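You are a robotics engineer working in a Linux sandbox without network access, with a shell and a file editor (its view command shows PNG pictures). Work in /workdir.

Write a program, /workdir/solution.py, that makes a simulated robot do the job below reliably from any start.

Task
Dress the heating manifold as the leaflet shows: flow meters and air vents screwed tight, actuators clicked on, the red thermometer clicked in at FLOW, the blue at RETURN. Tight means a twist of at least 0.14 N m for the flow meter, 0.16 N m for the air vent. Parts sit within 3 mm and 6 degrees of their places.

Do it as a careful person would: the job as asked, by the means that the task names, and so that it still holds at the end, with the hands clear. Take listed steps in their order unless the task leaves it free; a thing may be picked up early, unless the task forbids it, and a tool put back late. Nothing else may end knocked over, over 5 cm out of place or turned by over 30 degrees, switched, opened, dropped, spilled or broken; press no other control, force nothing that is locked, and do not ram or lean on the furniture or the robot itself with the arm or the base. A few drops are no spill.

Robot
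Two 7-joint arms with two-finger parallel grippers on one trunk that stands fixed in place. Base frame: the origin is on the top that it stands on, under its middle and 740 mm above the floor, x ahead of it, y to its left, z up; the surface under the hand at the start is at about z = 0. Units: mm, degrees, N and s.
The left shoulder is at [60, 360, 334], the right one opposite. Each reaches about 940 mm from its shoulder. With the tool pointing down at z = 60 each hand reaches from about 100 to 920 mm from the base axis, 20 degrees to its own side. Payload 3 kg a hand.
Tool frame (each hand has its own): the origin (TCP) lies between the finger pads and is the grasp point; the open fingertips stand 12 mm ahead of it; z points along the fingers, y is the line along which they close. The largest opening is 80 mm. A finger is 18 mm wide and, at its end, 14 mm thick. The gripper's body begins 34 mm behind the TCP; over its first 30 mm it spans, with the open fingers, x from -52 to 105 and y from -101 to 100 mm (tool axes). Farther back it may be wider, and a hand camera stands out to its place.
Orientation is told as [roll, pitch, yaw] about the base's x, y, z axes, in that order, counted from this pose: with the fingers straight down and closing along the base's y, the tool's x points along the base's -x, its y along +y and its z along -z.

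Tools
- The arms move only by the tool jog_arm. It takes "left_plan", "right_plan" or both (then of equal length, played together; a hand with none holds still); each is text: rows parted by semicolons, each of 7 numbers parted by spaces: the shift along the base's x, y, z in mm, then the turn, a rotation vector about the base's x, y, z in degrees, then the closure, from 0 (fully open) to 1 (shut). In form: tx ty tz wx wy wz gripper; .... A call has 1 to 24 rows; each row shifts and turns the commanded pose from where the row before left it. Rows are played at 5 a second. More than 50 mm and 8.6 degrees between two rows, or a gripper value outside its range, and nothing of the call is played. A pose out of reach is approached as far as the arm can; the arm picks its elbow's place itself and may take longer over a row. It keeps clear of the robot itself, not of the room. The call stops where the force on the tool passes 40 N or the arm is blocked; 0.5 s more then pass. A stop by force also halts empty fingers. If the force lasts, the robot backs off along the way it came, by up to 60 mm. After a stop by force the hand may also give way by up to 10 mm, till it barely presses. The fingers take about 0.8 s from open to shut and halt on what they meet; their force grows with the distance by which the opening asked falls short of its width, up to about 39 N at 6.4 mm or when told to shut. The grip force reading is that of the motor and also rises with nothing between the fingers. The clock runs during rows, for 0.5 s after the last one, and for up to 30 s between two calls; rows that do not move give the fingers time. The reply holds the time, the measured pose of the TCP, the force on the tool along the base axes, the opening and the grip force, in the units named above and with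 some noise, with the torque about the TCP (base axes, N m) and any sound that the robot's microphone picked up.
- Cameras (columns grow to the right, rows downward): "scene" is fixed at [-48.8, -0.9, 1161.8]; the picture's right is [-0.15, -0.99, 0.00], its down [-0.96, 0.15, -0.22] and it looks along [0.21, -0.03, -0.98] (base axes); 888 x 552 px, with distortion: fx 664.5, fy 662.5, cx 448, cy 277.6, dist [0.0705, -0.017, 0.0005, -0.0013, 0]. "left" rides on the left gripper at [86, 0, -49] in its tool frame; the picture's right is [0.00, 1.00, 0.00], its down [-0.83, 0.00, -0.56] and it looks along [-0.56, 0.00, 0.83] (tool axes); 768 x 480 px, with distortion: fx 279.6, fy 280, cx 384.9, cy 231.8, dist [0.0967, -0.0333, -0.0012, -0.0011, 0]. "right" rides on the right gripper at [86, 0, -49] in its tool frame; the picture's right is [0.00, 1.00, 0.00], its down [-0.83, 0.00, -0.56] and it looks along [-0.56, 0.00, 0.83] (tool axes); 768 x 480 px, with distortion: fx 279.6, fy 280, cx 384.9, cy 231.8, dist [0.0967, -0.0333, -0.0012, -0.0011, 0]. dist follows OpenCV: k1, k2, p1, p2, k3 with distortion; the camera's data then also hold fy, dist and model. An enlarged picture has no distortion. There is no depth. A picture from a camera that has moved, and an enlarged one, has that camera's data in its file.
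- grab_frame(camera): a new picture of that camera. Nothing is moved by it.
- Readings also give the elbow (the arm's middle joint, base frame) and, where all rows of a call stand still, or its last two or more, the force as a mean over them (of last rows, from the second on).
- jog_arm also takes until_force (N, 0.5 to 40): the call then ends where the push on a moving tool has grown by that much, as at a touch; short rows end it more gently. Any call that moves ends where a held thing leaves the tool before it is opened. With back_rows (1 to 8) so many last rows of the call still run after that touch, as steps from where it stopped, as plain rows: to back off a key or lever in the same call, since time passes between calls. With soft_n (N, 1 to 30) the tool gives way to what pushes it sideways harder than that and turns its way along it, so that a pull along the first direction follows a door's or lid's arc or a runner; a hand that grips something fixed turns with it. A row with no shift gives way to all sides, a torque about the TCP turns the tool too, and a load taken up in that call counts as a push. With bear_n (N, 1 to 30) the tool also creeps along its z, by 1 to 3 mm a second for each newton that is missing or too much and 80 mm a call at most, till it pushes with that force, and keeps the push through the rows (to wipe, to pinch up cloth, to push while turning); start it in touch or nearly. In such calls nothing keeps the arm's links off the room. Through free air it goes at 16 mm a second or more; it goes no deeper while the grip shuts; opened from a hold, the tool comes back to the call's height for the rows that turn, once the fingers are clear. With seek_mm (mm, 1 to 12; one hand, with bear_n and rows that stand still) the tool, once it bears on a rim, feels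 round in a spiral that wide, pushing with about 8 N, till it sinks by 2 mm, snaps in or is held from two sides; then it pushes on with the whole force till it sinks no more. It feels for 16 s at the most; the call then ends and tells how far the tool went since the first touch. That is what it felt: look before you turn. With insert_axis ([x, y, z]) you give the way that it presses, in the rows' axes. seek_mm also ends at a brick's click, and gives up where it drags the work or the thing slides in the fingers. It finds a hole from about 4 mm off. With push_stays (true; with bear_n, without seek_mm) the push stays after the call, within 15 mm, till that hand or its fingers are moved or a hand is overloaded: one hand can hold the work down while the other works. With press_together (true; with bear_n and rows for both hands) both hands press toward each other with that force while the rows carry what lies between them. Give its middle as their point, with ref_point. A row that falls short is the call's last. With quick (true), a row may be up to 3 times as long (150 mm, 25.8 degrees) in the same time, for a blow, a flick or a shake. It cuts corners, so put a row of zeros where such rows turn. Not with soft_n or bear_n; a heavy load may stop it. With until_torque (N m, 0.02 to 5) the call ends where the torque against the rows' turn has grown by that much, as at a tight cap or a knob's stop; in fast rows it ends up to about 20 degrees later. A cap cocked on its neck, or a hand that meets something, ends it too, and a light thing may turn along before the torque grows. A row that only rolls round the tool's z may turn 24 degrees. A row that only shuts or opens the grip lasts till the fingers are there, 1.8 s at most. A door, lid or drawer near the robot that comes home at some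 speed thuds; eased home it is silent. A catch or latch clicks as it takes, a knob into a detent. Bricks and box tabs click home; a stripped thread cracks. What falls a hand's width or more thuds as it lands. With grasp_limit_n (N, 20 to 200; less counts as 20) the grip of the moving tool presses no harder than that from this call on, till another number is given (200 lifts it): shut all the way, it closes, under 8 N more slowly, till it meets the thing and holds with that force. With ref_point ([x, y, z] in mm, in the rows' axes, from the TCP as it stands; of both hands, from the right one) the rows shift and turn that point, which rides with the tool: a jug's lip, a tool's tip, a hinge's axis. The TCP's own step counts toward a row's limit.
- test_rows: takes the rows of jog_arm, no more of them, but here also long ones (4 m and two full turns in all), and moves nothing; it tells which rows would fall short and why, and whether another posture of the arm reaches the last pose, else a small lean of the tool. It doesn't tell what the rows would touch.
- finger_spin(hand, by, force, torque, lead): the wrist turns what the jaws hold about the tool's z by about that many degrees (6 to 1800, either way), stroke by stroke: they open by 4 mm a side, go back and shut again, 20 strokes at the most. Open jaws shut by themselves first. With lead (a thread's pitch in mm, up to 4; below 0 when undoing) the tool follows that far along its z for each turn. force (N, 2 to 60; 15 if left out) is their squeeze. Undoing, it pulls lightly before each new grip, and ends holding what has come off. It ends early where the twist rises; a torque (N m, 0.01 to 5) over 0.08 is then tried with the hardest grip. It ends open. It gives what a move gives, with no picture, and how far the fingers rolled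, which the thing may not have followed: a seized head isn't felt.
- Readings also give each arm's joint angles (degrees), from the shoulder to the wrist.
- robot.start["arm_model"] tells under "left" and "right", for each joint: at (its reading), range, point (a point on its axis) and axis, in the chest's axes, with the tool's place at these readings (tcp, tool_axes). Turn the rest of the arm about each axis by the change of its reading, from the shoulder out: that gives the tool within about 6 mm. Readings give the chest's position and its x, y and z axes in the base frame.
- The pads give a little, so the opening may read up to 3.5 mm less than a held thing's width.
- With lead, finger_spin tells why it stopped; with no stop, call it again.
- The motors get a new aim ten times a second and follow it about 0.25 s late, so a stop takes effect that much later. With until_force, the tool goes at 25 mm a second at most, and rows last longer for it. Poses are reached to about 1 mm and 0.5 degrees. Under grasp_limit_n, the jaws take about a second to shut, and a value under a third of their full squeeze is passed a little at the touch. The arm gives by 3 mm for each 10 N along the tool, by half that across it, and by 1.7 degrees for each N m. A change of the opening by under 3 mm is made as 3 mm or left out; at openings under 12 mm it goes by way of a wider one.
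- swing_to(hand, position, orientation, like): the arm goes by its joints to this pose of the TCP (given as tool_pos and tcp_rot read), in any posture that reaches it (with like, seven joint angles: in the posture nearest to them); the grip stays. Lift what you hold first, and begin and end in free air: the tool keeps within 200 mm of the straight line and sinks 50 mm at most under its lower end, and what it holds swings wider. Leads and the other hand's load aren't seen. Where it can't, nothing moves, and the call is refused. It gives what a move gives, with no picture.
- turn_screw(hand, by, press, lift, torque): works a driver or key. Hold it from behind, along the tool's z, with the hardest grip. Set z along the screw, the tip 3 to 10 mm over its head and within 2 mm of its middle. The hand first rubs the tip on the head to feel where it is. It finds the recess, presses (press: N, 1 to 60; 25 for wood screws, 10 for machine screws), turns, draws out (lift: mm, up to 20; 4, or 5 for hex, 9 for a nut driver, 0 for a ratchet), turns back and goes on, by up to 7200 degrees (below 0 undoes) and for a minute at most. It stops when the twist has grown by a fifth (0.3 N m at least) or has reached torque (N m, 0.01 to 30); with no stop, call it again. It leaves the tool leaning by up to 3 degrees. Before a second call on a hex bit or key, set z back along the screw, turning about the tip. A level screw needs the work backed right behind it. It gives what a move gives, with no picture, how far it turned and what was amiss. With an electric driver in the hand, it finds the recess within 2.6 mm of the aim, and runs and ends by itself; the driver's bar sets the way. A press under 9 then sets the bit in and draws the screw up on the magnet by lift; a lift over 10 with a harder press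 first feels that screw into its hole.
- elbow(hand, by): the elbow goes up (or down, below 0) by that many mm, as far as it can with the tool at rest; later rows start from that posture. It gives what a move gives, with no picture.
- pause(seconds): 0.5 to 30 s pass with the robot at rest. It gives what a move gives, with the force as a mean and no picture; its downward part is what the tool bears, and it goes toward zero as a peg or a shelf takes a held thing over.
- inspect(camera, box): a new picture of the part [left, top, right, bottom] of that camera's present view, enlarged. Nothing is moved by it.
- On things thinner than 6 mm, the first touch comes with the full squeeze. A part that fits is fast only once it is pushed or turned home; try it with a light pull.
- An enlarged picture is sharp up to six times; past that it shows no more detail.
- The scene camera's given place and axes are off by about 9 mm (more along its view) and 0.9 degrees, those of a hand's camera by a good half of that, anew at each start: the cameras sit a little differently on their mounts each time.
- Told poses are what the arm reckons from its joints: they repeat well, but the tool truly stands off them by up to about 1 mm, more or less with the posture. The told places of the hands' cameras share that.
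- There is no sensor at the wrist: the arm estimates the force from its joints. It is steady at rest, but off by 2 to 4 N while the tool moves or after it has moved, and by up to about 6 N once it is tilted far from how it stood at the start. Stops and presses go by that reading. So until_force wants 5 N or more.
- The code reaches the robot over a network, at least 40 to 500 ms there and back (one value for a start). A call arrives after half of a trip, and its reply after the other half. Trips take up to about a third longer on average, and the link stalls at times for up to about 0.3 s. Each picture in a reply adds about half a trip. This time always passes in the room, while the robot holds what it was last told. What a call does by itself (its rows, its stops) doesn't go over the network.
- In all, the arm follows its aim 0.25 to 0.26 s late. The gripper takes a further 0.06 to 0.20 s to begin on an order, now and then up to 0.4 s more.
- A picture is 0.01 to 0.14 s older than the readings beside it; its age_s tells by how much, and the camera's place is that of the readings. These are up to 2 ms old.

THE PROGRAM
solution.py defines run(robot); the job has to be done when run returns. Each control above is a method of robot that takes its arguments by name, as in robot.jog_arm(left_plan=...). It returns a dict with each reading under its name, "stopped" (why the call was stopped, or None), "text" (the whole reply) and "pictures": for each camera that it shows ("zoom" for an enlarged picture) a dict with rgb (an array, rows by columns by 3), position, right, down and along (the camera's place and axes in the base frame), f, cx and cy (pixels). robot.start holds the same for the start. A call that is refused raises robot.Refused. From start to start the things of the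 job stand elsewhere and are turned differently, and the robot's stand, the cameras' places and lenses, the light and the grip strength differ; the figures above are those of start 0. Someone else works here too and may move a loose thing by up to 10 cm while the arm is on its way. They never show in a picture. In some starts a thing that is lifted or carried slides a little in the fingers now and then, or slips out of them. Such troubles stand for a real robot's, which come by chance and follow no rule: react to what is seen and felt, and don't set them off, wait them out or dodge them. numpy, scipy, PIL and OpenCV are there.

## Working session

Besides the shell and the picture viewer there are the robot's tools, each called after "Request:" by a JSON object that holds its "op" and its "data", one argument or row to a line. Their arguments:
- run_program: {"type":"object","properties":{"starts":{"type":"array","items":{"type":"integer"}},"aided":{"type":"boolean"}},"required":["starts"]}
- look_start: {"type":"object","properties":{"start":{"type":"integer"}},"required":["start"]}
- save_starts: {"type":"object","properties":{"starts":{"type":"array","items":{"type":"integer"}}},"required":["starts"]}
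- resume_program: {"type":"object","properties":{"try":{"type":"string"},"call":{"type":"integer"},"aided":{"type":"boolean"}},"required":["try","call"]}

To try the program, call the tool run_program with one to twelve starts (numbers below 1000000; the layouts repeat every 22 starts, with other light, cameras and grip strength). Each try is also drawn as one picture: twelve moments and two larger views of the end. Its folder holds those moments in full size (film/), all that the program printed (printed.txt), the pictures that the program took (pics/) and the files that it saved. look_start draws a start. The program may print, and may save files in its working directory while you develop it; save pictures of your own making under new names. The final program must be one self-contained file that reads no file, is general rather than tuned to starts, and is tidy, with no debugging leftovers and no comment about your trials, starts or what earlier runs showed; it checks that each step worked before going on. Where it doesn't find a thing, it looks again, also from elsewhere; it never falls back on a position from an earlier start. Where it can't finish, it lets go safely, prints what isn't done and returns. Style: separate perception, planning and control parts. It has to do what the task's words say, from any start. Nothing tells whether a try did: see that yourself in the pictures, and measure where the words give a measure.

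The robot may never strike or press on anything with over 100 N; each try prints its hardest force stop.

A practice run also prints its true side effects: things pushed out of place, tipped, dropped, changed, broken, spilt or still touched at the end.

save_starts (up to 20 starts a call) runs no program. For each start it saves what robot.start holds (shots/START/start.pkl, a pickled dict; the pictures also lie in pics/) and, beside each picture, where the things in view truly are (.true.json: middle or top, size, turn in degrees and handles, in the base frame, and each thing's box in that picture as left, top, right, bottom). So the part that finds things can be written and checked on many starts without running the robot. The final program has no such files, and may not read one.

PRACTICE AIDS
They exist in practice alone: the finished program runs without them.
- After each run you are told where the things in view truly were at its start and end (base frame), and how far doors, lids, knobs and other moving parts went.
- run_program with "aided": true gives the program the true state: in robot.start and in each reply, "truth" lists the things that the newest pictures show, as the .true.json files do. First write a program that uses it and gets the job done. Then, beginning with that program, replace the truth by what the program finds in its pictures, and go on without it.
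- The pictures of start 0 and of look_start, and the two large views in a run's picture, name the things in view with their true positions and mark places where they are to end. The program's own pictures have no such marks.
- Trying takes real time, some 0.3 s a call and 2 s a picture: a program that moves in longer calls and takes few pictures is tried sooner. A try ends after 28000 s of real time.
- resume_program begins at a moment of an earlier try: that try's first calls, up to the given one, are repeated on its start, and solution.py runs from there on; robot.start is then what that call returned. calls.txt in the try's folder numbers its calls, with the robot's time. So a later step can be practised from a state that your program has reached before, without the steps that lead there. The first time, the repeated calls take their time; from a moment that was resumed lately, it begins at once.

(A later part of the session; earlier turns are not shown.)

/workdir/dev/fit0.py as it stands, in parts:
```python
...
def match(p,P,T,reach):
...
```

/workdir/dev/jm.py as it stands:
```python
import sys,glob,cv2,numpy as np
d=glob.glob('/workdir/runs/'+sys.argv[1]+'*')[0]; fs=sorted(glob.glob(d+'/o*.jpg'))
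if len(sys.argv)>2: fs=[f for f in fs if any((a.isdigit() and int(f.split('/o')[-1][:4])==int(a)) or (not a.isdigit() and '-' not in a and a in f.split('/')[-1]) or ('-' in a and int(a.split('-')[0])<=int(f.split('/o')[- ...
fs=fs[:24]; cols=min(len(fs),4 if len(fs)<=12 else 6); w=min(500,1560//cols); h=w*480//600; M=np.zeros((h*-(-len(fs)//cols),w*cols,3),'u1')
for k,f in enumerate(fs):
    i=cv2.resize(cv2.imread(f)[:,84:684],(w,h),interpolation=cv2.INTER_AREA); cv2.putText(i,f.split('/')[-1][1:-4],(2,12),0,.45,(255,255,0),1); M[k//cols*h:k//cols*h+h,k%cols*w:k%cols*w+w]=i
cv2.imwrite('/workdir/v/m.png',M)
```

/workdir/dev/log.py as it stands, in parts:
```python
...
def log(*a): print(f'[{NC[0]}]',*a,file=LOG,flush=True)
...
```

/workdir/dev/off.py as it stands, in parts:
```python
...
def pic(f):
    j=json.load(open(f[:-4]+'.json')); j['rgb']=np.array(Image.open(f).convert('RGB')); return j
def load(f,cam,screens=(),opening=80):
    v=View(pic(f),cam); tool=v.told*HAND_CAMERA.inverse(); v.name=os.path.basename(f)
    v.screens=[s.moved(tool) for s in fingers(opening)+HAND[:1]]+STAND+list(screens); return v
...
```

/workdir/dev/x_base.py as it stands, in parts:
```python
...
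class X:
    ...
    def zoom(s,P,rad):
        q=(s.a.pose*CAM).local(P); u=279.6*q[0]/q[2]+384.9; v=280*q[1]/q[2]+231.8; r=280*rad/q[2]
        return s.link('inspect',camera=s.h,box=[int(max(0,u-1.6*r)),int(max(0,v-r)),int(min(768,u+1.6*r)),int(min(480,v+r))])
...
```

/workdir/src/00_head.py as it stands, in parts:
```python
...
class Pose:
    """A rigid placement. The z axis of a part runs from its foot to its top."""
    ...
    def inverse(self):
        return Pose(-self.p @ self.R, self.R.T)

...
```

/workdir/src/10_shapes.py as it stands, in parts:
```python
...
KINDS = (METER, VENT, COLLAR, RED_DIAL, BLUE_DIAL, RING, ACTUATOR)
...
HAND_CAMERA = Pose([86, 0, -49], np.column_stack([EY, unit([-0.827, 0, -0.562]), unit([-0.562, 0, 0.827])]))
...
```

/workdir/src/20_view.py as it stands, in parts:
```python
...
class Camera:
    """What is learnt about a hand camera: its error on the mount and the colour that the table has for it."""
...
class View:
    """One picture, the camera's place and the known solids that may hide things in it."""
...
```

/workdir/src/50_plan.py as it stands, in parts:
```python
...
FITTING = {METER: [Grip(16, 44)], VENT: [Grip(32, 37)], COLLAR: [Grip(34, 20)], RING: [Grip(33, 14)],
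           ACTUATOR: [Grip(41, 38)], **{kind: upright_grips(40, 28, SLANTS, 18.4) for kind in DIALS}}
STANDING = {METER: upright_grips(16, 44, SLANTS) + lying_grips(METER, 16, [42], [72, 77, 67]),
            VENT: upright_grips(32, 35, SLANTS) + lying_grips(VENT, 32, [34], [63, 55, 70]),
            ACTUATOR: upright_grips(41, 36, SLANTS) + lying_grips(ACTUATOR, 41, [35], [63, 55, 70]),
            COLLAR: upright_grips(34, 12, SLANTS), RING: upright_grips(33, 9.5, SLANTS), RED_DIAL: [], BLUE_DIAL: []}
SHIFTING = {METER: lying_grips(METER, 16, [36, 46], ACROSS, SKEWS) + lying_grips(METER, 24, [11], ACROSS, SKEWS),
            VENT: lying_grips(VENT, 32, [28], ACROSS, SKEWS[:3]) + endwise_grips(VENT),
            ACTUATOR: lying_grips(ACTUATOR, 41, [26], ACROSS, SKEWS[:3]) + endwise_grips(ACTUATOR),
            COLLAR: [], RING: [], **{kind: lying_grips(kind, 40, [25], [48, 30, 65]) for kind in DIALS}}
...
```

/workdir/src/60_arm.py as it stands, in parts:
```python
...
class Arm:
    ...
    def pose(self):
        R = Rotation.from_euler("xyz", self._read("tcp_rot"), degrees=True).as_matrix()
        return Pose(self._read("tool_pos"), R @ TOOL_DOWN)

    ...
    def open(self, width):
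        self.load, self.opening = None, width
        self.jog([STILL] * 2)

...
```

```bash
cd /workdir; cat > dev/lg.sh <<'E'
#!/bin/bash
# lg.sh RUN [pattern] : the gist of a run's log
grep -E "${2:-MOVE|TROUBLE|RECOUNT|REFUSED|stopped|heard}" /workdir/runs/$1*/log.txt | sed -E 's/; the commanded pose.*//; s/np.float64//g' | cut -c1-${3:-200}
E
chmod +x dev/lg.sh; dev/lg.sh 024 | head -90
```

```text
[50] MOVE air vent ~ right h28 t90 s0 e0 [ 464.5 -263.1   15.4] -> [ 530.  -400.    15.4] cost 0.8 0.1 cpu 6
[65] * jog_arm r {'until_force': 12} t=76 [ 532.4 -401.3   17. ] F [1.2 1.9 1.4] w 31.0 q7 -139.3 stopped in row 2 (right hand): the force on the tool changed by as much as was asked
[68] MOVE air vent ^ right h34 t63 s0 e0 [ 535.4 -395.3   16. ] -> [ 380. -550.   27.] cost 0.4 0.4 cpu 12
[86] * jog_arm r {'until_force': 12} t=106 [ 380.3 -550.6   35. ] F [ 0.7 -1.3  0.6] w 31.2 q7 -11.5 stopped in row 2 (right hand): the force on the tool changed by as much as was asked
[89] MOVE flow meter ^ right h42 t72 s0 e0 [327.9 298.2  10.6] -> [330. 300.  28.] cost 0.5 0.5 cpu 19
[112] MOVE flow meter 1 right h44 t0.0 s0.0 e0 [330.4 300.1  28. ] -> [374.7 -14.8  94.5] cost 0.1 0.1 cpu 22
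[137] * finger_spin r {'by': 480, 'force': 15, 'lead': 1.5, 'torque': 0.25} t=269 [375.1 -14.3 110.2] F [-0.5  1.4  0. ] w 25.3 q7 32.4 fingers rolled: 188.0 | strokes: 4 | stopped: the twist at the w
[146] MOVE flow meter ^ left h42 t72 s0 e0 [454.1 181.6  11.1] -> [480. 300.  28.] cost 1.0 0.3 cpu 25
[174] MOVE flow meter 2 left h44 t0.0 s0.0 e0 [479.9 300.3  28. ] -> [374.8 -64.8  94.5] cost 0.1 0.1 cpu 29
[200] * finger_spin l {'by': 480, 'force': 15, 'lead': 1.5, 'torque': 0.25} t=445 [375.3 -64.8 109.7] F [1.  1.1 0. ] w 25.3 q7 -66.9 fingers rolled: 160.0 | strokes: 5 | stopped: the twist at the wri
[209] MOVE flow meter ~ right h11 t90 s0 e0 [212.5 208.7  10.6] -> [280.  300.   10.6] cost 0.1 0.0 cpu 36
[228] MOVE flow meter ^ right h42 t72 s0 e0 [276.7 299.   11. ] -> [280. 300.  28.] cost 0.4 0.5 cpu 39
[247] MOVE flow meter 3 right h44 t0.0 s0.0 e0 [280.7 300.3  28. ] -> [ 374.9 -114.8   94.5] cost 0.1 0.1 cpu 42
[273] * finger_spin r {'by': 480, 'force': 15, 'lead': 1.5, 'torque': 0.25} t=628 [ 374.1 -115.   108.7] F [1.  0.1 0. ] w 25.5 q7 15.8 fingers rolled: 183.0 | strokes: 4 | stopped: the twist at the w
[282] MOVE flow meter ~ right h46 t-70 s-20 e0 [353.4 125.9  11.1] -> [323.1 253.1  11.1] cost 0.1 0.1 cpu 47
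[301] MOVE flow meter ^ right h42 t72 s0 e0 [323.7 253.5  11. ] -> [330. 250.  28.] cost 0.2 0.6 cpu 50
[320] MOVE flow meter 4 right h44 t0.0 s0.0 e0 [330.  250.8  28. ] -> [ 374.9 -164.8   94.5] cost 0.1 0.0 cpu 53
[347] * finger_spin r {'by': 480, 'force': 15, 'lead': 1.5, 'torque': 0.25} t=812 [ 374.5 -165.1  109.6] F [-0.2  0.9  0.9] w 25.5 q7 -18.5 fingers rolled: 77.0 | strokes: 3 | stopped: the twist at th
[356] MOVE air vent at FLOW left h37 t0.0 s0.0 e0 [ 488.  -188.3   26.9] -> [ 375.  -229.8   93.5] cost 0.2 0.1 cpu 57
[382] * finger_spin l {'by': 480, 'force': 15, 'lead': 1.5, 'torque': 0.25} t=949 [ 375.4 -229.4  104. ] F [ 0.9  1.  -0.3] w 48.4 q7 -22.1 fingers rolled: 154.0 | strokes: 4 | stopped: the twist at t
[391] MOVE air vent ^ right h35 t0 s0.0 e0 [ 379.  -550.9   27. ] -> [380. 250.  27.] cost 0.0 0.1 cpu 69
[416] MOVE air vent at RETURN left h37 t0.0 s0.0 e0 [380.2 250.8  27. ] -> [ 285.  -229.9   93.5] cost 0.4 0.1 cpu 72
[444] * finger_spin l {'by': 480, 'force': 15, 'lead': 1.5, 'torque': 0.25} t=1134 [ 285.8 -229.7  104.8] F [ 1.2  0.9 -1.5] w 48.4 q7 -62.9 fingers rolled: 240.0 | strokes: 4 | stopped: the twist at 
[453] MOVE locking collar 1 right h20 t0.0 s0.0 e0 [213.  141.5   8.6] -> [374.7 -14.8  74.5] cost 0.1 0.5 cpu 79
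[473] MOVE locking collar 2 right h20 t0.0 s0.0 e0 [148.9 118.9   9. ] -> [374.8 -64.8  74.5] cost 0.1 0.5 cpu 85
[491] MOVE locking collar 3 left h20 t0.0 s0.0 e0 [177.3  24.2   9.1] -> [ 374.9 -114.8   74.5] cost 0.2 0.5 cpu 88
[511] MOVE locking collar ^ left h12 t45 s0.0 e0 [ 90.  159.4   8. ] -> [480. 300.   8.] cost 0.2 0.1 cpu 96
[531] MOVE locking collar 4 left h20 t0.0 s0.0 e0 [481.  299.5   8. ] -> [ 374.9 -164.8   74.5] cost 0.1 0.5 cpu 99
[552] MOVE red thermometer at FLOW left h28 t0 s0.0 e0 [465.1 -42.8  22.8] -> [374.7  54.2  84.1] cost 0.6 0.1 cpu 103
[567] * jog_arm l {'bear_n': 16} t=1325 [375.6  54.7 100.6] F [-4.2  1.6 17.3] w 38.7 q7 -108.1 heard: snap
[570] MOVE blue thermometer at RETURN left h28 t0 s0.0 e0 [464.8  33.2  23.1] -> [284.7  54.1  84.1] cost 0.5 0.1 cpu 106
[586] * jog_arm l {'bear_n': 16} t=1353 [285.2  54.2 101. ] F [-1.8  4.8 14.6] w 38.9 q7 -127.4 heard: snap
[589] MOVE adapter ring 1 left h14 t0.0 s0.0 e0 [ 170.4 -165.8    5.5] -> [284.7 -14.9  72. ] cost 0.2 0.5 cpu 111
[607] MOVE adapter ring 2 left h14 t0.0 s0.0 e0 [ 294.7 -322.1    5.5] -> [284.8 -64.9  72. ] cost 1.4 0.7 cpu 113
[630] MOVE adapter ring ^ left h9.5 t-15 s0.0 e0 [ 252.3 -422.2    5.3] -> [480.  300.    5.5] cost 0.1 0.2 cpu 122
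[635] TROUBLE swing_to was refused: it found no way there; nothing moved
[635] REFUSED swing_to swing_to was refused: it found no way there; nothing moved
[642] RECOUNT gone [] new [] missing []
[642] MOVE adapter ring ^ left h9.5 t-15 s0.0 e0 [ 252.3 -422.2    5.3] -> [480.  300.    5.5] cost 0.1 0.2 cpu 130
[659] TROUBLE the adapter ring has slid too far in the fingers
[673] RECOUNT gone [] new [] missing []
[673] MOVE adapter ring ^ left h9.5 t-15 s0.0 e0 [ 254.6 -422.6    5.3] -> [480.  300.    5.5] cost 0.1 0.2 cpu 138
[689] TROUBLE the adapter ring has slid too far in the fingers
[703] RECOUNT gone [] new [] missing []
[703] MOVE adapter ring ^ left h9.5 t-15 s0.0 e0 [ 255.4 -423.1    5.3] -> [480.  300.    5.5] cost 0.1 0.2 cpu 147
[719] TROUBLE the adapter ring has slid too far in the fingers
[733] RECOUNT gone [] new [] missing []
[733] MOVE adapter ring ^ left h9.5 t-15 s0.0 e0 [ 256.5 -422.6    5.3] -> [480.  300.    5.5] cost 0.1 0.3 cpu 157
[749] TROUBLE the adapter ring has slid too far in the fingers
[763] RECOUNT gone [] new [] missing []
[763] MOVE adapter ring ^ left h9.5 t-15 s0.0 e0 [ 257.1 -422.7    5.3] -> [480.  300.    5.5] cost 0.1 0.3 cpu 166
[779] TROUBLE the adapter ring has slid too far in the fingers
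[793] RECOUNT gone [] new [] missing []
[793] MOVE adapter ring ^ left h9.5 t-15 s0.0 e0 [ 257.9 -423.3    5.3] -> [480.  300.    5.5] cost 0.1 0.3 cpu 176
[809] TROUBLE the adapter ring has slid too far in the fingers
[823] RECOUNT gone [] new [] missing []
[823] MOVE adapter ring ^ left h9.5 t-15 s0.0 e0 [ 258.8 -423.3    5.3] -> [480.  300.    5.5] cost 0.1 0.3 cpu 185
[839] * jog_arm l {'until_force': 12} t=1792 [485.7 298.6  15.8] F [-1.7  1.1  1. ] w 31.3 q7 -185.2 stopped in row 2 (left hand): the force on the tool changed by as much as was asked
[842] MOVE adapter ring 3 left h14 t0.0 s0.0 e0 [483.7 298.3   5.5] -> [ 284.9 -114.9   72. ] cost 0.1 0.7 cpu 187
[862] MOVE adapter ring ^ right h9.5 t-25 s0.0 e0 [ 584.2 -314.4    5.6] -> [380.  250.    5.5] cost 0.6 0.2 cpu 202
[880] TROUBLE the adapter ring has slid too far in the fingers
[898] RECOUNT gone [] new [] missing []
[898] MOVE adapter ring ^ right h9.5 t-25 s0.0 e0 [ 583.8 -314.3    5.6] -> [380.  250.    5.5] cost 0.6 0.2 cpu 216
[914] TROUBLE the adapter ring has slid too far in the fingers
[932] RECOUNT gone [] new [] missing []
[932] MOVE adapter ring ^ right h9.5 t-25 s0.0 e0 [ 582.8 -313.4    5.6] -> [380.  250.    5.5] cost 0.7 0.2 cpu 230
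[948] TROUBLE the adapter ring has slid too far in the fingers
[966] RECOUNT gone [] new [] missing []
[966] MOVE adapter ring ^ right h9.5 t-25 s0.0 e0 [ 581.5 -313.8    5.6] -> [380.  250.    5.5] cost 0.6 0.2 cpu 245
[982] TROUBLE the adapter ring has slid too far in the fingers
[988] * jog_arm r {'until_force': 10} t=2078 [ 579.9 -317.    19.9] F [-0.5 -0.3  1.2] w 30.9 q7 -134.2 stopped in row 4 (right hand): the force on the tool changed by as much as was asked
[1000] RECOUNT gone [] new [] missing []
[1000] MOVE adapter ring ^ right h9.5 t-25 s0.0 e0 [ 580.  -313.7    5.6] -> [380.  250.    5.5] cost 0.7 0.2 cpu 259
[1016] TROUBLE the adapter ring has slid too far in the fingers
[1034] RECOUNT gone [] new [] missing []
[1034] MOVE adapter ring ^ right h9.5 t-25 s0.0 e0 [ 578.7 -314.5    5.6] -> [380.  250.    5.5] cost 0.6 0.2 cpu 273
[1050] TROUBLE the adapter ring has slid too far in the fingers
[1056] * jog_arm r {'until_force': 10} t=2209 [ 576.6 -317.6   17.7] F [0.4 0.5 1.9] w 31.0 q7 -135.1 stopped in row 4 (right hand): the force on the tool changed by as much as was asked
[1068] RECOUNT gone [] new [] missing []
[1068] MOVE adapter ring ^ right h9.5 t-25 s0.0 e0 [ 577.2 -314.1    5.6] -> [380.  250.    5.5] cost 0.7 0.2 cpu 286
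[1084] TROUBLE the adapter ring has slid too far in the fingers
[1102] RECOUNT gone [] new [] missing []
[1102] MOVE adapter ring ^ right h9.5 t-25 s0.0 e0 [ 575.4 -313.8    5.6] -> [380.  250.    5.5] cost 0.7 0.2 cpu 300
[1118] TROUBLE the adapter ring has slid too far in the fingers
[1136] RECOUNT gone [] new [] missing []
[1136] MOVE adapter ring ^ right h9.5 t-25 s0.0 e0 [ 574.7 -314.3    5.6] -> [380.  250.    5.5] cost 0.7 0.2 cpu 313
[1152] TROUBLE the adapter ring has slid too far in the fingers
[1170] RECOUNT gone [] new [] missing []
[1170] MOVE adapter ring ^ right h9.5 t-25 s0.0 e0 [ 573.8 -314.4    5.6] -> [380.  250.    5.5] cost 0.7 0.3 cpu 327
[1187] TROUBLE the adapter ring has slid too far in the fingers
```

View /workdir/runs/024_start0/film.png

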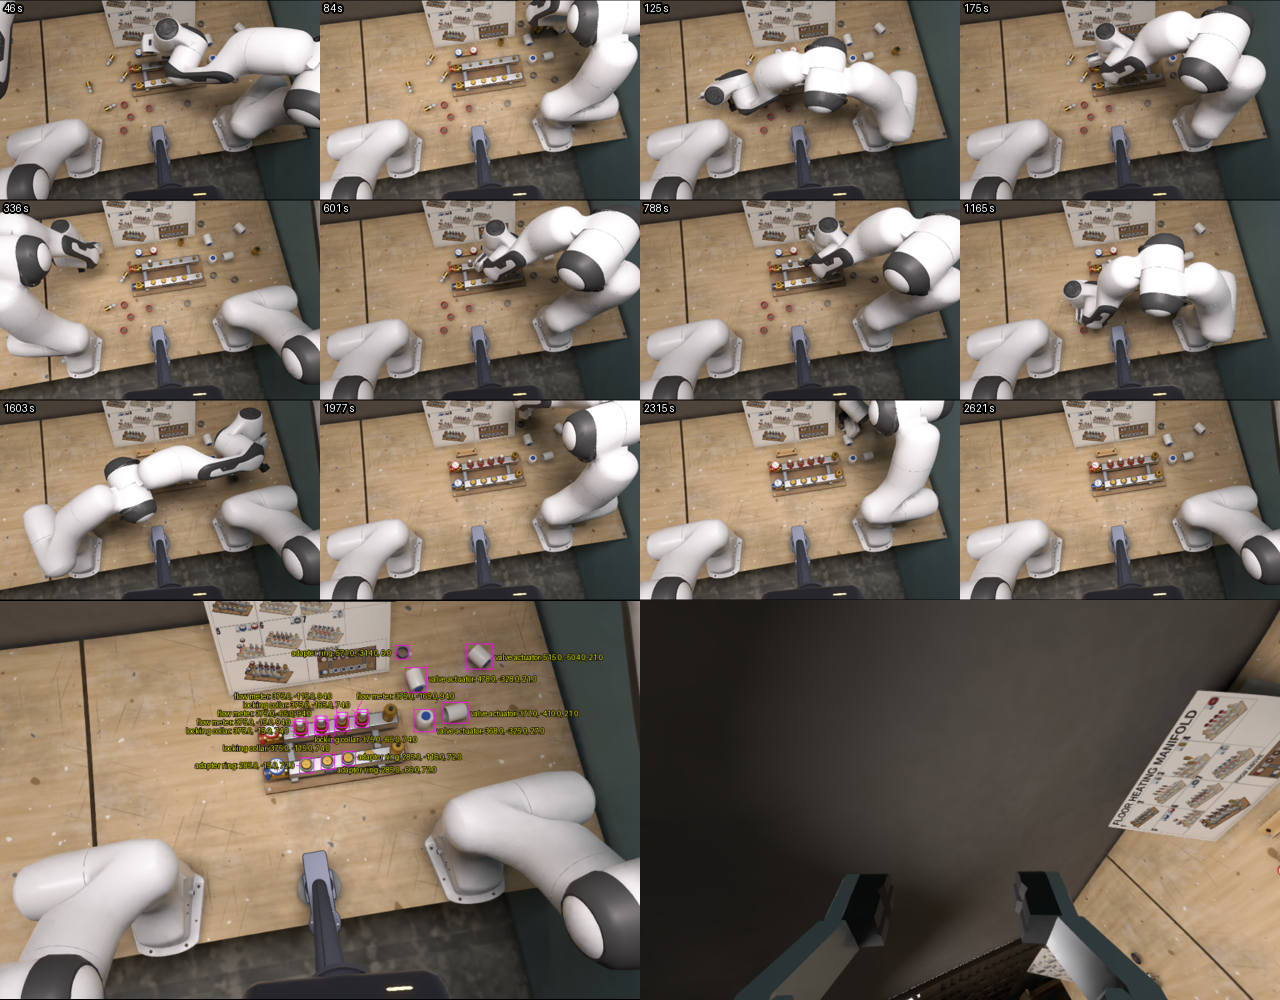

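```bash
cd /workdir; dev/lg.sh 024 "TRUTH|finger_spin|bear_n|grasp_limit_n': 25" 150| head -60; dev/lg.sh 024 "locate_held|locate_guide|locate_fitted" | sed -E 's/ +/ /g' | head -75; python3 dev/jm.py 024 659 689 719 838 880 914 948 982
```

```text
[130] * jog_arm r {'bear_n': 8} t=173 [374.5 -14.6 114.6] F [-2.4 -1.2  7.4] w 15.4 q7 40.2 
[131]    TRUTH start ([375.0, -15.0, 99.0], -41.0, 0)
[135] * finger_spin r {'by': 879, 'force': 15, 'lead': 1.5} t=236 [374.9 -14.5 111.1] F [-0.2 -0.9  1.2] w 25.6 q7 24.7 fingers rolled: 879.0 | stroke
[136]    TRUTH spin ([375.0, -15.0, 95.0], 161.0, 0)
[137] * finger_spin r {'by': 480, 'force': 15, 'lead': 1.5, 'torque': 0.25} t=269 [375.1 -14.3 110.2] F [-0.5  1.4  0. ] w 25.3 q7 32.4 fingers rolled
[138]    TRUTH spin ([375.0, -15.0, 94.0], -40.0, 0)
[143]    TRUTH roll ([375.0, -15.0, 94.0], -41.0, 0)
[193] * jog_arm l {'bear_n': 8} t=350 [374.9 -65.3 114.6] F [-0.3  4.   6.5] w 15.4 q7 -84.8 
[194]    TRUTH start ([375.0, -65.0, 99.0], -83.0, 0)
[198] * finger_spin l {'by': 907, 'force': 15, 'lead': 1.5} t=413 [375.3 -64.7 111.3] F [0.8 0.9 0.1] w 25.6 q7 -81.2 fingers rolled: 907.0 | strokes:
[199]    TRUTH spin ([375.0, -65.0, 95.0], 91.0, 0)
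[200] * finger_spin l {'by': 480, 'force': 15, 'lead': 1.5, 'torque': 0.25} t=445 [375.3 -64.8 109.7] F [1.  1.1 0. ] w 25.3 q7 -66.9 fingers rolled: 
[201]    TRUTH spin ([375.0, -65.0, 94.0], -81.0, 0)
[206]    TRUTH roll ([375.0, -65.0, 94.0], -83.0, 0)
[266] * jog_arm r {'bear_n': 8} t=538 [ 374.3 -115.   114.3] F [-1.1 -2.9  9.2] w 15.3 q7 -1.8 
[267]    TRUTH start ([375.0, -115.0, 99.0], 13.0, 0)
[271] * finger_spin r {'by': 903, 'force': 15, 'lead': 1.5} t=601 [ 375.2 -114.5  109.7] F [ 0.5 -1.7  0.1] w 25.6 q7 1.7 fingers rolled: 903.0 | stro
[272]    TRUTH spin ([375.0, -115.0, 95.0], -168.0, 0)
[273] * finger_spin r {'by': 480, 'force': 15, 'lead': 1.5, 'torque': 0.25} t=628 [ 374.1 -115.   108.7] F [1.  0.1 0. ] w 25.5 q7 15.8 fingers rolled
[274]    TRUTH spin ([375.0, -115.0, 94.0], 18.0, 0)
[279]    TRUTH roll ([375.0, -115.0, 94.0], 13.0, 0)
[340] * jog_arm r {'bear_n': 8} t=722 [ 374.5 -165.1  114.8] F [-1.7  0.2  7.3] w 15.3 q7 -7.8 
[341]    TRUTH start ([375.0, -165.0, 99.0], -153.0, 0)
[345] * finger_spin r {'by': 1020, 'force': 15, 'lead': 1.5} t=788 [ 375.  -164.6  110.3] F [ 0.2 -0.2  1.1] w 25.6 q7 91.1 fingers rolled: 1000.0 | s
[346]    TRUTH spin ([375.0, -165.0, 95.0], -71.0, 0)
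[347] * finger_spin r {'by': 480, 'force': 15, 'lead': 1.5, 'torque': 0.25} t=812 [ 374.5 -165.1  109.6] F [-0.2  0.9  0.9] w 25.5 q7 -18.5 fingers ro
[348]    TRUTH spin ([375.0, -165.0, 94.0], -153.0, 0)
[353]    TRUTH roll ([375.0, -165.0, 94.0], -153.0, 0)
[375] * jog_arm l {'bear_n': 8} t=855 [ 375.8 -229.5  108. ] F [0.8 4.3 6.1] w 31.3 q7 -88.7 
[376]    TRUTH start None
[380] * finger_spin l {'by': 924, 'force': 15, 'lead': 1.5} t=923 [ 375.4 -229.8  104. ] F [ 0.4  1.6 -1.4] w 48.4 q7 -97.8 fingers rolled: 924.0 | st
[381]    TRUTH spin None
[382] * finger_spin l {'by': 480, 'force': 15, 'lead': 1.5, 'torque': 0.25} t=949 [ 375.4 -229.4  104. ] F [ 0.9  1.  -0.3] w 48.4 q7 -22.1 fingers ro
[383]    TRUTH spin None
[386] * jog_arm l {'grasp_limit_n': 25} t=953 [ 375.4 -230.4  103.7] F [-2.1  2.6  0.1] w 31.3 q7 -22.2 
[388]    TRUTH roll None
[437] * jog_arm l {'bear_n': 8} t=1039 [ 285.1 -229.9  108.3] F [0.3 5.9 7.9] w 31.0 q7 -129.8 
[438]    TRUTH start None
[442] * finger_spin l {'by': 833, 'force': 15, 'lead': 1.5} t=1107 [ 285.3 -229.8  105.1] F [ 1.3  0.5 -0.3] w 48.3 q7 -52.7 fingers rolled: 833.0 | s
[443]    TRUTH spin None
[444] * finger_spin l {'by': 480, 'force': 15, 'lead': 1.5, 'torque': 0.25} t=1134 [ 285.8 -229.7  104.8] F [ 1.2  0.9 -1.5] w 48.4 q7 -62.9 fingers r
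[445]    TRUTH spin None
[448] * jog_arm l {'grasp_limit_n': 25} t=1138 [ 285.  -230.2  103.5] F [-0.9  2.6 -0.8] w 31.3 q7 -62.1 
[450]    TRUTH roll None
[566] * jog_arm l {'bear_n': 8} t=1323 [375.5  54.5 105.5] F [-1.4  2.   8.4] w 38.7 q7 -107.7 
[567] * jog_arm l {'bear_n': 16} t=1325 [375.6  54.7 100.6] F [-4.2  1.6 17.3] w 38.7 q7 -108.1 heard: snap
[585] * jog_arm l {'bear_n': 8} t=1351 [284.8  54.4 106.5] F [-0.7  3.   6.5] w 38.9 q7 -127.5 
[586] * jog_arm l {'bear_n': 16} t=1353 [285.2  54.2 101. ] F [-1.8  4.8 14.6] w 38.9 q7 -127.4 heard: snap
[604] * jog_arm l {'bear_n': 8} t=1383 [285.  -15.4  80.1] F [-1.1  3.2  7.5] w 31.9 q7 -4.3 
[627] * jog_arm l {'bear_n': 8} t=1414 [284.9 -65.   80.2] F [-1.6  0.6  6.8] w 31.5 q7 20.4 
[859] * jog_arm l {'bear_n': 8} t=1824 [ 284.8 -114.8   79.7] F [-1.3  3.4  7.4] w 31.9 q7 26.1 
[63] locate_held d=[-1.4 0.3 1. ] ang=[0. 2.1 0.6] s=0.87
[84] locate_held d=[ 0.3 1. -0.2] ang=[ 0.3 -1.8 0.6] s=0.93
[107] locate_held d=[ 0.3 -0.2 1.5] ang=[-0.1 0.3 -0.2] s=0.93
[127] locate_held d=[ 0.5 -0. -0.3] ang=[-0.5 0.1 0. ] s=0.75
[128] locate_guide d=[-0.1 0.1 -0. ]
[146] locate_fitted flow meter d=[ 0.1 -0. -0.1] ang=0.3 s=0.86
[169] locate_held d=[ 1.7 -0.3 1. ] ang=[0.1 1.7 0.2] s=0.95
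[190] locate_held d=[ 0.3 1.1 -0.4] ang=[ 0.2 -0.1 0. ] s=0.85
[191] locate_guide d=[ 0.2 -0.6 0. ]
[209] locate_fitted flow meter d=[-0.2 0. 0.1] ang=0.3 s=0.86
[223] locate_held d=[ 0.9 0.6 -0.7] ang=[-0. 0.1 -0.5] s=0.76
[242] locate_held d=[ 0.3 -0.3 0.2] ang=[-0.2 0.3 -0.5] s=0.87
[263] locate_held d=[ 0.2 0.7 -0.7] ang=[-0.1 -0.1 0. ] s=0.83
[264] locate_guide d=[-0.1 -0. 0. ]
[282] locate_fitted flow meter d=[ 0.3 0.1 -0.5] ang=0.3 s=0.86
[296] locate_held d=[ 1.7 0.5 -0.3] ang=[ 0.2 2.5 -0.5] s=0.90
[315] locate_held d=[-0.2 -0.3 -1.5] ang=[-0.2 0.5 -0.6] s=0.84
[337] locate_held d=[ 0.5 0.7 -0.6] ang=[-0.3 -0.1 0. ] s=0.80
[338] locate_guide d=[-0.3 -0. -0. ]
[356] locate_fitted flow meter d=[ 0.3 0.1 -0.2] ang=0.3 s=0.86
[372] locate_held d=[ 0.4 1.3 -0. ] ang=[ 0.4 0.7 -0. ] s=0.79
[373] locate_guide d=[-0.1 -0.6 -0. ]
[391] locate_fitted air vent d=[0.3 0.1 0. ] ang=0.6 s=0.87
[411] locate_held d=[ 0.3 0.1 -0.2] ang=[0.3 0.8 0. ] s=0.83
[434] locate_held d=[1.5 0.8 0.6] ang=[ 0.1 0.7 -0. ] s=0.79
[435] locate_guide d=[-0.3 -0.3 -0. ]
[453] locate_fitted air vent d=[ 0.2 -0.4 -0.2] ang=0.6 s=0.86
[467] locate_held d=[-0.1 0.7 -0.3] ang=[-0.1 0.1 -0. ] s=0.90
[468] locate_guide d=[-0.1 -0. -0. ]
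[473] locate_fitted locking collar d=[ 0. -0.2 -0.6] ang=0.4 s=0.67
[485] locate_held d=[0.9 0.8 0.5] ang=[-0. -0.4 -0. ] s=0.87
[486] locate_guide d=[-0.1 -0.1 -0. ]
[491] locate_fitted locking collar d=[-0.3 -0.1 -1.2] ang=0.4 s=0.64
[505] locate_held d=[-0.3 1. 1.1] ang=[ 0. -0.2 0. ] s=0.87
[506] locate_guide d=[ 0. -0.3 -0. ]
[511] locate_fitted locking collar d=[-0.2 -0. -0.1] ang=0.3 s=0.67
[526] locate_held d=[ 0.9 -0.2 -0.5] ang=[ 0.2 -2.1 0.2] s=0.97
[546] locate_held d=[-0.5 1.1 -0. ] ang=[ 0.2 -0.3 0. ] s=0.91
[547] locate_guide d=[ 0. -0.1 -0. ]
[552] locate_fitted locking collar d=[ 0. 0.1 -0.9] ang=0.3 s=0.67
[563] locate_held d=[-1.1 1.1 0.8] ang=[ 0.7 -0.6 0. ] s=0.92
[564] locate_guide d=[ 0.6 -0.4 -0. ]
[570] locate_fitted red thermometer d=[-0.3 -0.3 0.2] ang=0.1 s=0.98
[582] locate_held d=[-0.1 1.1 1.1] ang=[ 0.1 -1.1 0. ] s=0.86
[583] locate_guide d=[ 0.4 -0.4 -0. ]
[589] locate_fitted blue thermometer d=[-0.1 0.1 0.1] ang=0.1 s=0.91
[601] locate_held d=[-0.3 0.6 -0.1] ang=[-0. 0. 0.] s=0.62
[602] locate_guide d=[ 0.3 0.2 -0. ]
[607] locate_fitted adapter ring d=[-0.3 -0.3 -0.3] ang=0.2 s=0.71
[624] locate_held d=[-1. -0.1 -0.2] ang=[-0.1 0.1 -0. ] s=0.53
[625] locate_guide d=[-0. 0.2 -0. ]
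[630] locate_fitted adapter ring d=[ 0.2 -0.3 -0.5] ang=0.1 s=0.70
[659] locate_held d=[-4.2 0. -0.5] ang=[-0.2 11.6 0.1] s=0.52
[689] locate_held d=[-3.9 -0.1 -0.5] ang=[-0.3 11.6 0.1] s=0.53
[719] locate_held d=[-4.1 -0.3 -0.3] ang=[-0.3 11.5 0.1] s=0.50
[749] locate_held d=[-5.2 0.1 -0.5] ang=[-0.4 11.3 0.1] s=0.55
[779] locate_held d=[-6. -0.1 0.2] ang=[-0.5 11.1 0.1] s=0.55
[809] locate_held d=[-4.9 -0.1 -0.7] ang=[-0.3 11.5 0.1] s=0.55
[837] locate_held d=[-3.5 -0. -0.5] ang=[ 0. 11.8 -0. ] s=0.52
[856] locate_held d=[-1.2 0.3 -0.3] ang=[ 0. 0.2 -0. ] s=0.57
[857] locate_guide d=[ 0.2 0.3 -0. ]
[862] locate_fitted adapter ring d=[-0.3 -0.6 -0.2] ang=0.1 s=0.69
[880] locate_held d=[-7.6 -0.3 -6.8] ang=[-0.3 7.1 0.2] s=0.68
[914] locate_held d=[-6.4 -0. -7.4] ang=[-0.5 7.1 0.2] s=0.65
[948] locate_held d=[-7.5 -0.3 -7.3] ang=[-0.3 9.6 0.1] s=0.56
[982] locate_held d=[-4.8 -0.1 -7.8] ang=[ 0. 13. -0.] s=0.56
[1016] locate_held d=[-5.7 -0.2 -8.4] ang=[ 0. 11.5 -0. ] s=0.75
[1050] locate_held d=[-5.5 -0.3 -7.7] ang=[-0.4 13.6 0.2] s=0.73
[1084] locate_held d=[ -4.4 -0. -10.2] ang=[-0.3 12.4 0.1] s=0.63
[1118] locate_held d=[-4.2 -0. -8.5] ang=[-0.2 7.9 0.1] s=0.75
[1152] locate_held d=[-8.3 0.3 -6.2] ang=[ 0. 7.3 -0. ] s=0.79
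[1187] locate_held d=[ 1.3 -0.1 -11. ] ang=[ 0.1 15.3 -0. ] s=0.42
[1221] locate_held d=[ -1.4 -0. -11.3] ang=[-0.1 10.9 0.1] s=0.57
[1255] locate_held d=[-5.7 0.1 -5.1] ang=[-0.1 14.7 0. ] s=0.61
```

View /workdir/v/m.png

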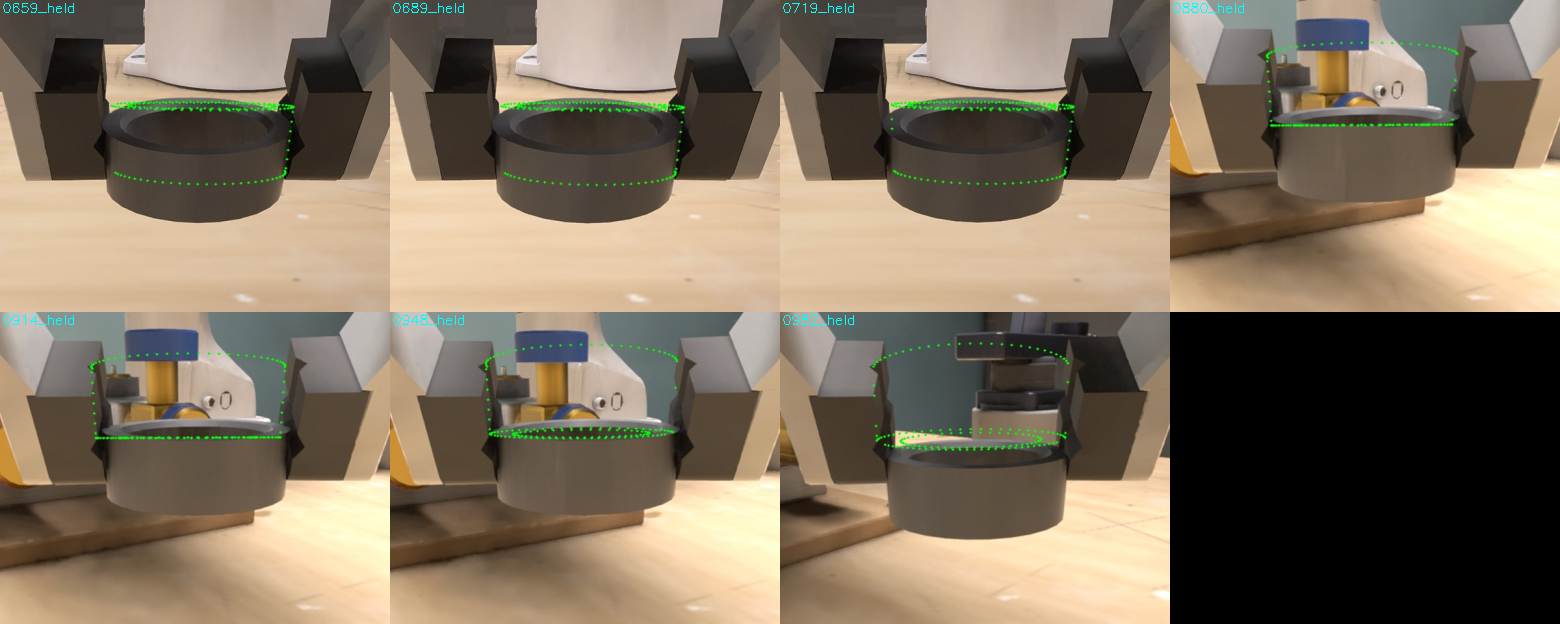

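```bash
cd /workdir; sed -n '630,637p' runs/024*/calls.txt | cut -c1-260; grep -E "^\[63[0-9]\]" runs/024*/log.txt | cut -c1-150; ls runs/024*/pics | sed -n '1,6p'; grep -l "air vent" shots/*/pics/*true.json | wc -l;  grep -c "air vent" shots/0/pics/*true.json; df -h /workdir | tail -1; du -sh runs/024*; cat /tmp/plan.txt | tail -n +8 | cut -c1-400
```

```text
630 1417.8 s inspect
631 1426.0 s jog_arm
632 1427.4 s swing_to
633 1428.4 s swing_to
634 1430.0 s swing_to
635 1431.4 s swing_to
636 1432.3 s swing_to
637 1433.0 s jog_arm
[630]   locate_fitted adapter ring d=[ 0.2 -0.3 -0.5] ang=0.1 s=0.70
[630] MOVE adapter ring ^ left h9.5 t-15 s0.0 e0 [ 252.3 -422.2    5.3] -> [480.  300.    5.5] cost 0.1 0.2 cpu 122
[631]   jog_arm l  t=1426 [284.6 -64.1 137.1] F [ 0.4 -0.2 -0.9] w 47.5 q7 21.4 
[632]   swing_to l  t=1427 [287.6 -64.5 188.1] F [ 0.8  1.  -0.7] w 47.5 q7 21.8 
[633]   swing_to l  t=1428 [284.9 -63.9 199.9] F [ 1.2  1.2 -2. ] w 47.5 q7 22.2 
[634]   swing_to l  t=1430 [ 308.5 -217.4  204.6] F [ 2.3  0.4 -0.5] w 47.5 q7 -3.7 
[635] TROUBLE swing_to was refused: it found no way there; nothing moved
[635] REFUSED swing_to swing_to was refused: it found no way there; nothing moved
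[636]   swing_to l  t=1431 [ 303.2 -224.8  177. ] F [ 1.8  0.7 -1.2] w 47.5 q7 -29.5 
[637]   swing_to l  t=1432 [ 306.1 -224.4  176.8] F [ 3.5  1.8 -2.6] w 47.5 q7 -34.1 
[638]   jog_arm l  t=1433 [ 306.1 -224.3  176.9] F [ 3.5  1.8 -2.8] w 47.5 q7 -34.0 
060_zoom.json
060_zoom.png
068_zoom.json
068_zoom.png
077_zoom.json
077_zoom.png
48
shots/0/pics/000_left.true.json:0
shots/0/pics/000_right.true.json:0
shots/0/pics/000_scene.true.json:0
/dev/vda        252G  2.2G   79G   3% /
89M	runs/024_start0
9:  Rv~-70s-20 Rv^63 | Rm Rm~90 Rm^72 Lm Rm~-90 Rm^72 Rm Lm~90s-20 Rm^72 Lm Lv Rv^ Lv Rc Rc Rc Lc LT LT Rr Lr Lr Lr^15 Lr Ra^15 Ra Ra^70 Ra Ra~90 Ra^70 La Ra~e Ra^70 La  [259s max 60s]
10:  Rv~e Rv^63 | Lm Lm^67 Lm Rm~90s-20(1.7,0.5) Lm^72 Lm **NO flow meter 4 [([184, 413], 139, 97)] Rv Rv Lc Rc Rc Lc RT RT Rr Rr Lr Lr Ra La Ra^70 Ra La^70 La  [77s max 8s]
13:  Rv~-70(1.6,0.2) Rv^63 | Lm Rm~90 Rm^72 Lm Rm~-90 Rm^72 Rm Lm~-90 Rm^72 Lm Lv Rv^ Lv Rc Rc Rc Rc LT **NO blue thermometer at RETURN [([463, 14], 105, 47)] Lr Rr^25 Rr Rr^15 Lr Lr^15 Lr La Ra^70 Ra Ra~-90 Ra^70 La Ra~110 Ra^70 La  [244s max 46s]
14:  | Rm Rm~90 Rm^72 Rm Rm~110s-40 Rm^72 Rm missing Lv Lv Rc Lc Lc Lc^35 Lc LT RT Lr Lr Lr^15 Lr Rr^45 Lr Ra Ra^70 Ra Ra^70 La Ra^63 La  [154s max 19s]
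16:  | Rm Lm~-90 Lm^72 Lm Lm~-90 Lm^72 Lm Lm~90s20 Lm^72 Lm Lv Lv Lc Lc Lc Rc^45 Rc LT RT Lr Rr Lr^-25 Lr **NO adapter ring 4 [([62, -239], 0, 0)] La Ra^70 Ra Ra~-90 Ra^70 Ra La~-90s20 Ra^70 Ra  [87s max 7s]
20:  **NO early [([439, -247], -133, 90)] | Lm Rm~90 Rm^72 Lm Rm~-90 Rm^72 Rm Rm~-70s-40 Rm^72 Rm Lv **NO air vent at RETURN [([439, -247], -133, 90)] Rc Rc Rc^25 Rc Lc^45 Lc LT **NO blue thermometer at RETURN [([462, 14], 94, 46)] Rr Lr Lr^25 Lr Rr^45 Lr Ra^70 Ra Ra~-90s20 Ra^70 Ra Ra~110 Ra^70 La Ra~e Ra^63 La  [216s max 30s]
```

```bash
cd /workdir; cat > dev/held_cases.py <<'E'
exec(open('/workdir/dev/off.py').read())
import re
def cases(run):
    d=glob.glob('/workdir/runs/'+run+'*')[0]; D=pickle.load(open(d+'/world.pkl','rb')); out=[]; cams={}
    for h,e in D['cams'].items(): cams[h]=Camera(); cams[h].error=Pose(*e[:2]); cams[h].table=e[2]
    for l in open(d+'/log.txt'):
        m=re.match(r'\[\d+\] MOVE (.*) (left|right) h(\S+) t(\S+) s(\S+) e(\d)',l)
        if m:
            k=[k for k in KINDS if m[1].startswith(k.name)][0]; side=m[2]
            T=STANDING if m[1].endswith('^') else SHIFTING if m[1].endswith('~') else FITTING
            g=[g for g in T[k] if (g.height,g.tilt,g.skew,g.endwise)==(float(m[3]),float(m[4]),float(m[5]),bool(int(m[6])))][0]
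        w=re.search(r' w ([\d.]+) q7',l)
        if w: width=float(w[1])
        m=re.match(r'\[(\d+)\]\s+locate_held',l)
        if m: out.append((int(m[1]),f'{d}/pics/{int(m[1]):03d}_zoom.png',cams[side],k,g,width))
    return out
def view_of(c):
    n,f,cam,k,g,width=c; v=View(pic(f),cam); j=json.load(open(f[:-4]+'.json'))
    return v
if __name__=='__main__':
    c=cases('024')[0]; print(json.load(open(c[1][:-4]+'.json')))
E
python3 dev/held_cases.py; grep -n "def load" -A3 dev/off.py | head
```

```text
8:def load(f,cam,screens=(),opening=80):
9-    v=View(pic(f),cam); tool=v.told*HAND_CAMERA.inverse(); v.name=os.path.basename(f)
10-    v.screens=[s.moved(tool) for s in fingers(opening)+HAND[:1]]+STAND+list(screens); return v
11-def draw(v,bodies,solids=(),gamma=.8,up=1):Traceback (most recent call last):
  File "/workdir/dev/held_cases.py", line 21, in <module>
    c=cases('024')[0]; print(json.load(open(c[1][:-4]+'.json')))
                                       ~~~~^^^^^^^^^^^^^^^^^^^
FileNotFoundError: [Errno 2] No such file or directory: '/workdir/runs/024_start0/pics/063_zoom.json'
```

```bash
cd /workdir; ls runs/024*/pics | grep png | head -20 | tr '\n' ' '; grep -n inspect runs/024*/calls.txt | head -8; cat runs/024*/pics/060_zoom.json; dev/lg.sh 024 locate_ | head -5
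```

```text
060_zoom.png 068_zoom.png 077_zoom.png 083_zoom.png 089_zoom.png 1008_zoom.png 1021_right.png 1026_right.png 1032_zoom.png 103_zoom.png 1042_zoom.png 1056_right.png 1061_right.png 1067_zoom.png 1077_zoom.png 1090_right.png 1095_right.png 109_zoom.png 1101_zoom.png 1111_zoom.png 17:17 15.8 s inspect
21:21 19.3 s inspect
25:25 22.8 s inspect
42:42 39.3 s inspect
46:46 42.8 s inspect
50:50 46.3 s inspect
56:56 60.6 s inspect
63:63 72.8 s inspect
{"position": [429.0, -98.9, 294.4], "right": [-0.1783, -0.984, -0.0008], "down": [-0.8969, 0.1622, 0.4115], "along": [-0.4049, 0.0741, -0.9114], "f": 490.2, "cx": 382.9, "cy": 240.9, "age_s": 0.044}[56]   locate_resting air vent d=[-0.5  0.3  0.6] ang=0.6 s=0.79
[63]   locate_held d=[-1.4  0.3  1. ] ang=[0.  2.1 0.6] s=0.87
[68]   locate_resting air vent d=[5.4 4.7 0.6] ang=0.5 s=0.82
[73]   locate_resting air vent d=[-0.2 -0.4  0. ] ang=0.1 s=0.86
[84]   locate_held d=[ 0.3  1.  -0.2] ang=[ 0.3 -1.8  0.6] s=0.93
```

```bash
cd /workdir; python3 - <<'E'
p='dev/held_cases.py'; s=open(p).read()
s=s.replace("    for l in open(d+'/log.txt'):\n","    Z=sorted(glob.glob(d+'/pics/*zoom.png'),key=lambda f:int(os.path.basename(f).split('_')[0])); L=open(d+'/log.txt').readlines(); Z=Z[-sum(' locate_' in l for l in L):]; i=-1\n    for l in L:\n        i+=' locate_' in l\n")
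s=s.replace("f'{d}/pics/{int(m[1]):03d}_zoom.png'","Z[i]")
s=s[:s.index('def view_of')]+'''def view_of(c):
    n,f,cam,k,g,width=c; v=View(pic(f),cam); return v
'''
open(p,'w').write(s)
E
python3 - <<'E'
exec(open('/workdir/dev/held_cases.py').read())
C=cases('024'); print(len(C)); c=C[0]; v=view_of(c); print(c[1], v.told.p, (v.told*HAND_CAMERA.inverse()).p, v.told.R, v.focal, v.centre)
E
grep -E "^\[6[23]\]" runs/024*/log.txt
```

```text
44
/workdir/runs/024_start0/pics/077_zoom.png [ 586.1 -465.4  128.7] [ 529.28 -400.84   79.71] [[-0.75 -0.55 -0.37]
 [-0.66  0.62  0.42]
 [ 0.    0.56 -0.83]] [477.8 477.8] [395.8  76.1]
[62]   jog_arm r  t=73 [ 530.2 -400.7   80. ] F [ 2.1  3.2 -0.1] w 31.0 q7 -135.3 
[63]   locate_held d=[-1.4  0.3  1. ] ang=[0.  2.1 0.6] s=0.87
```

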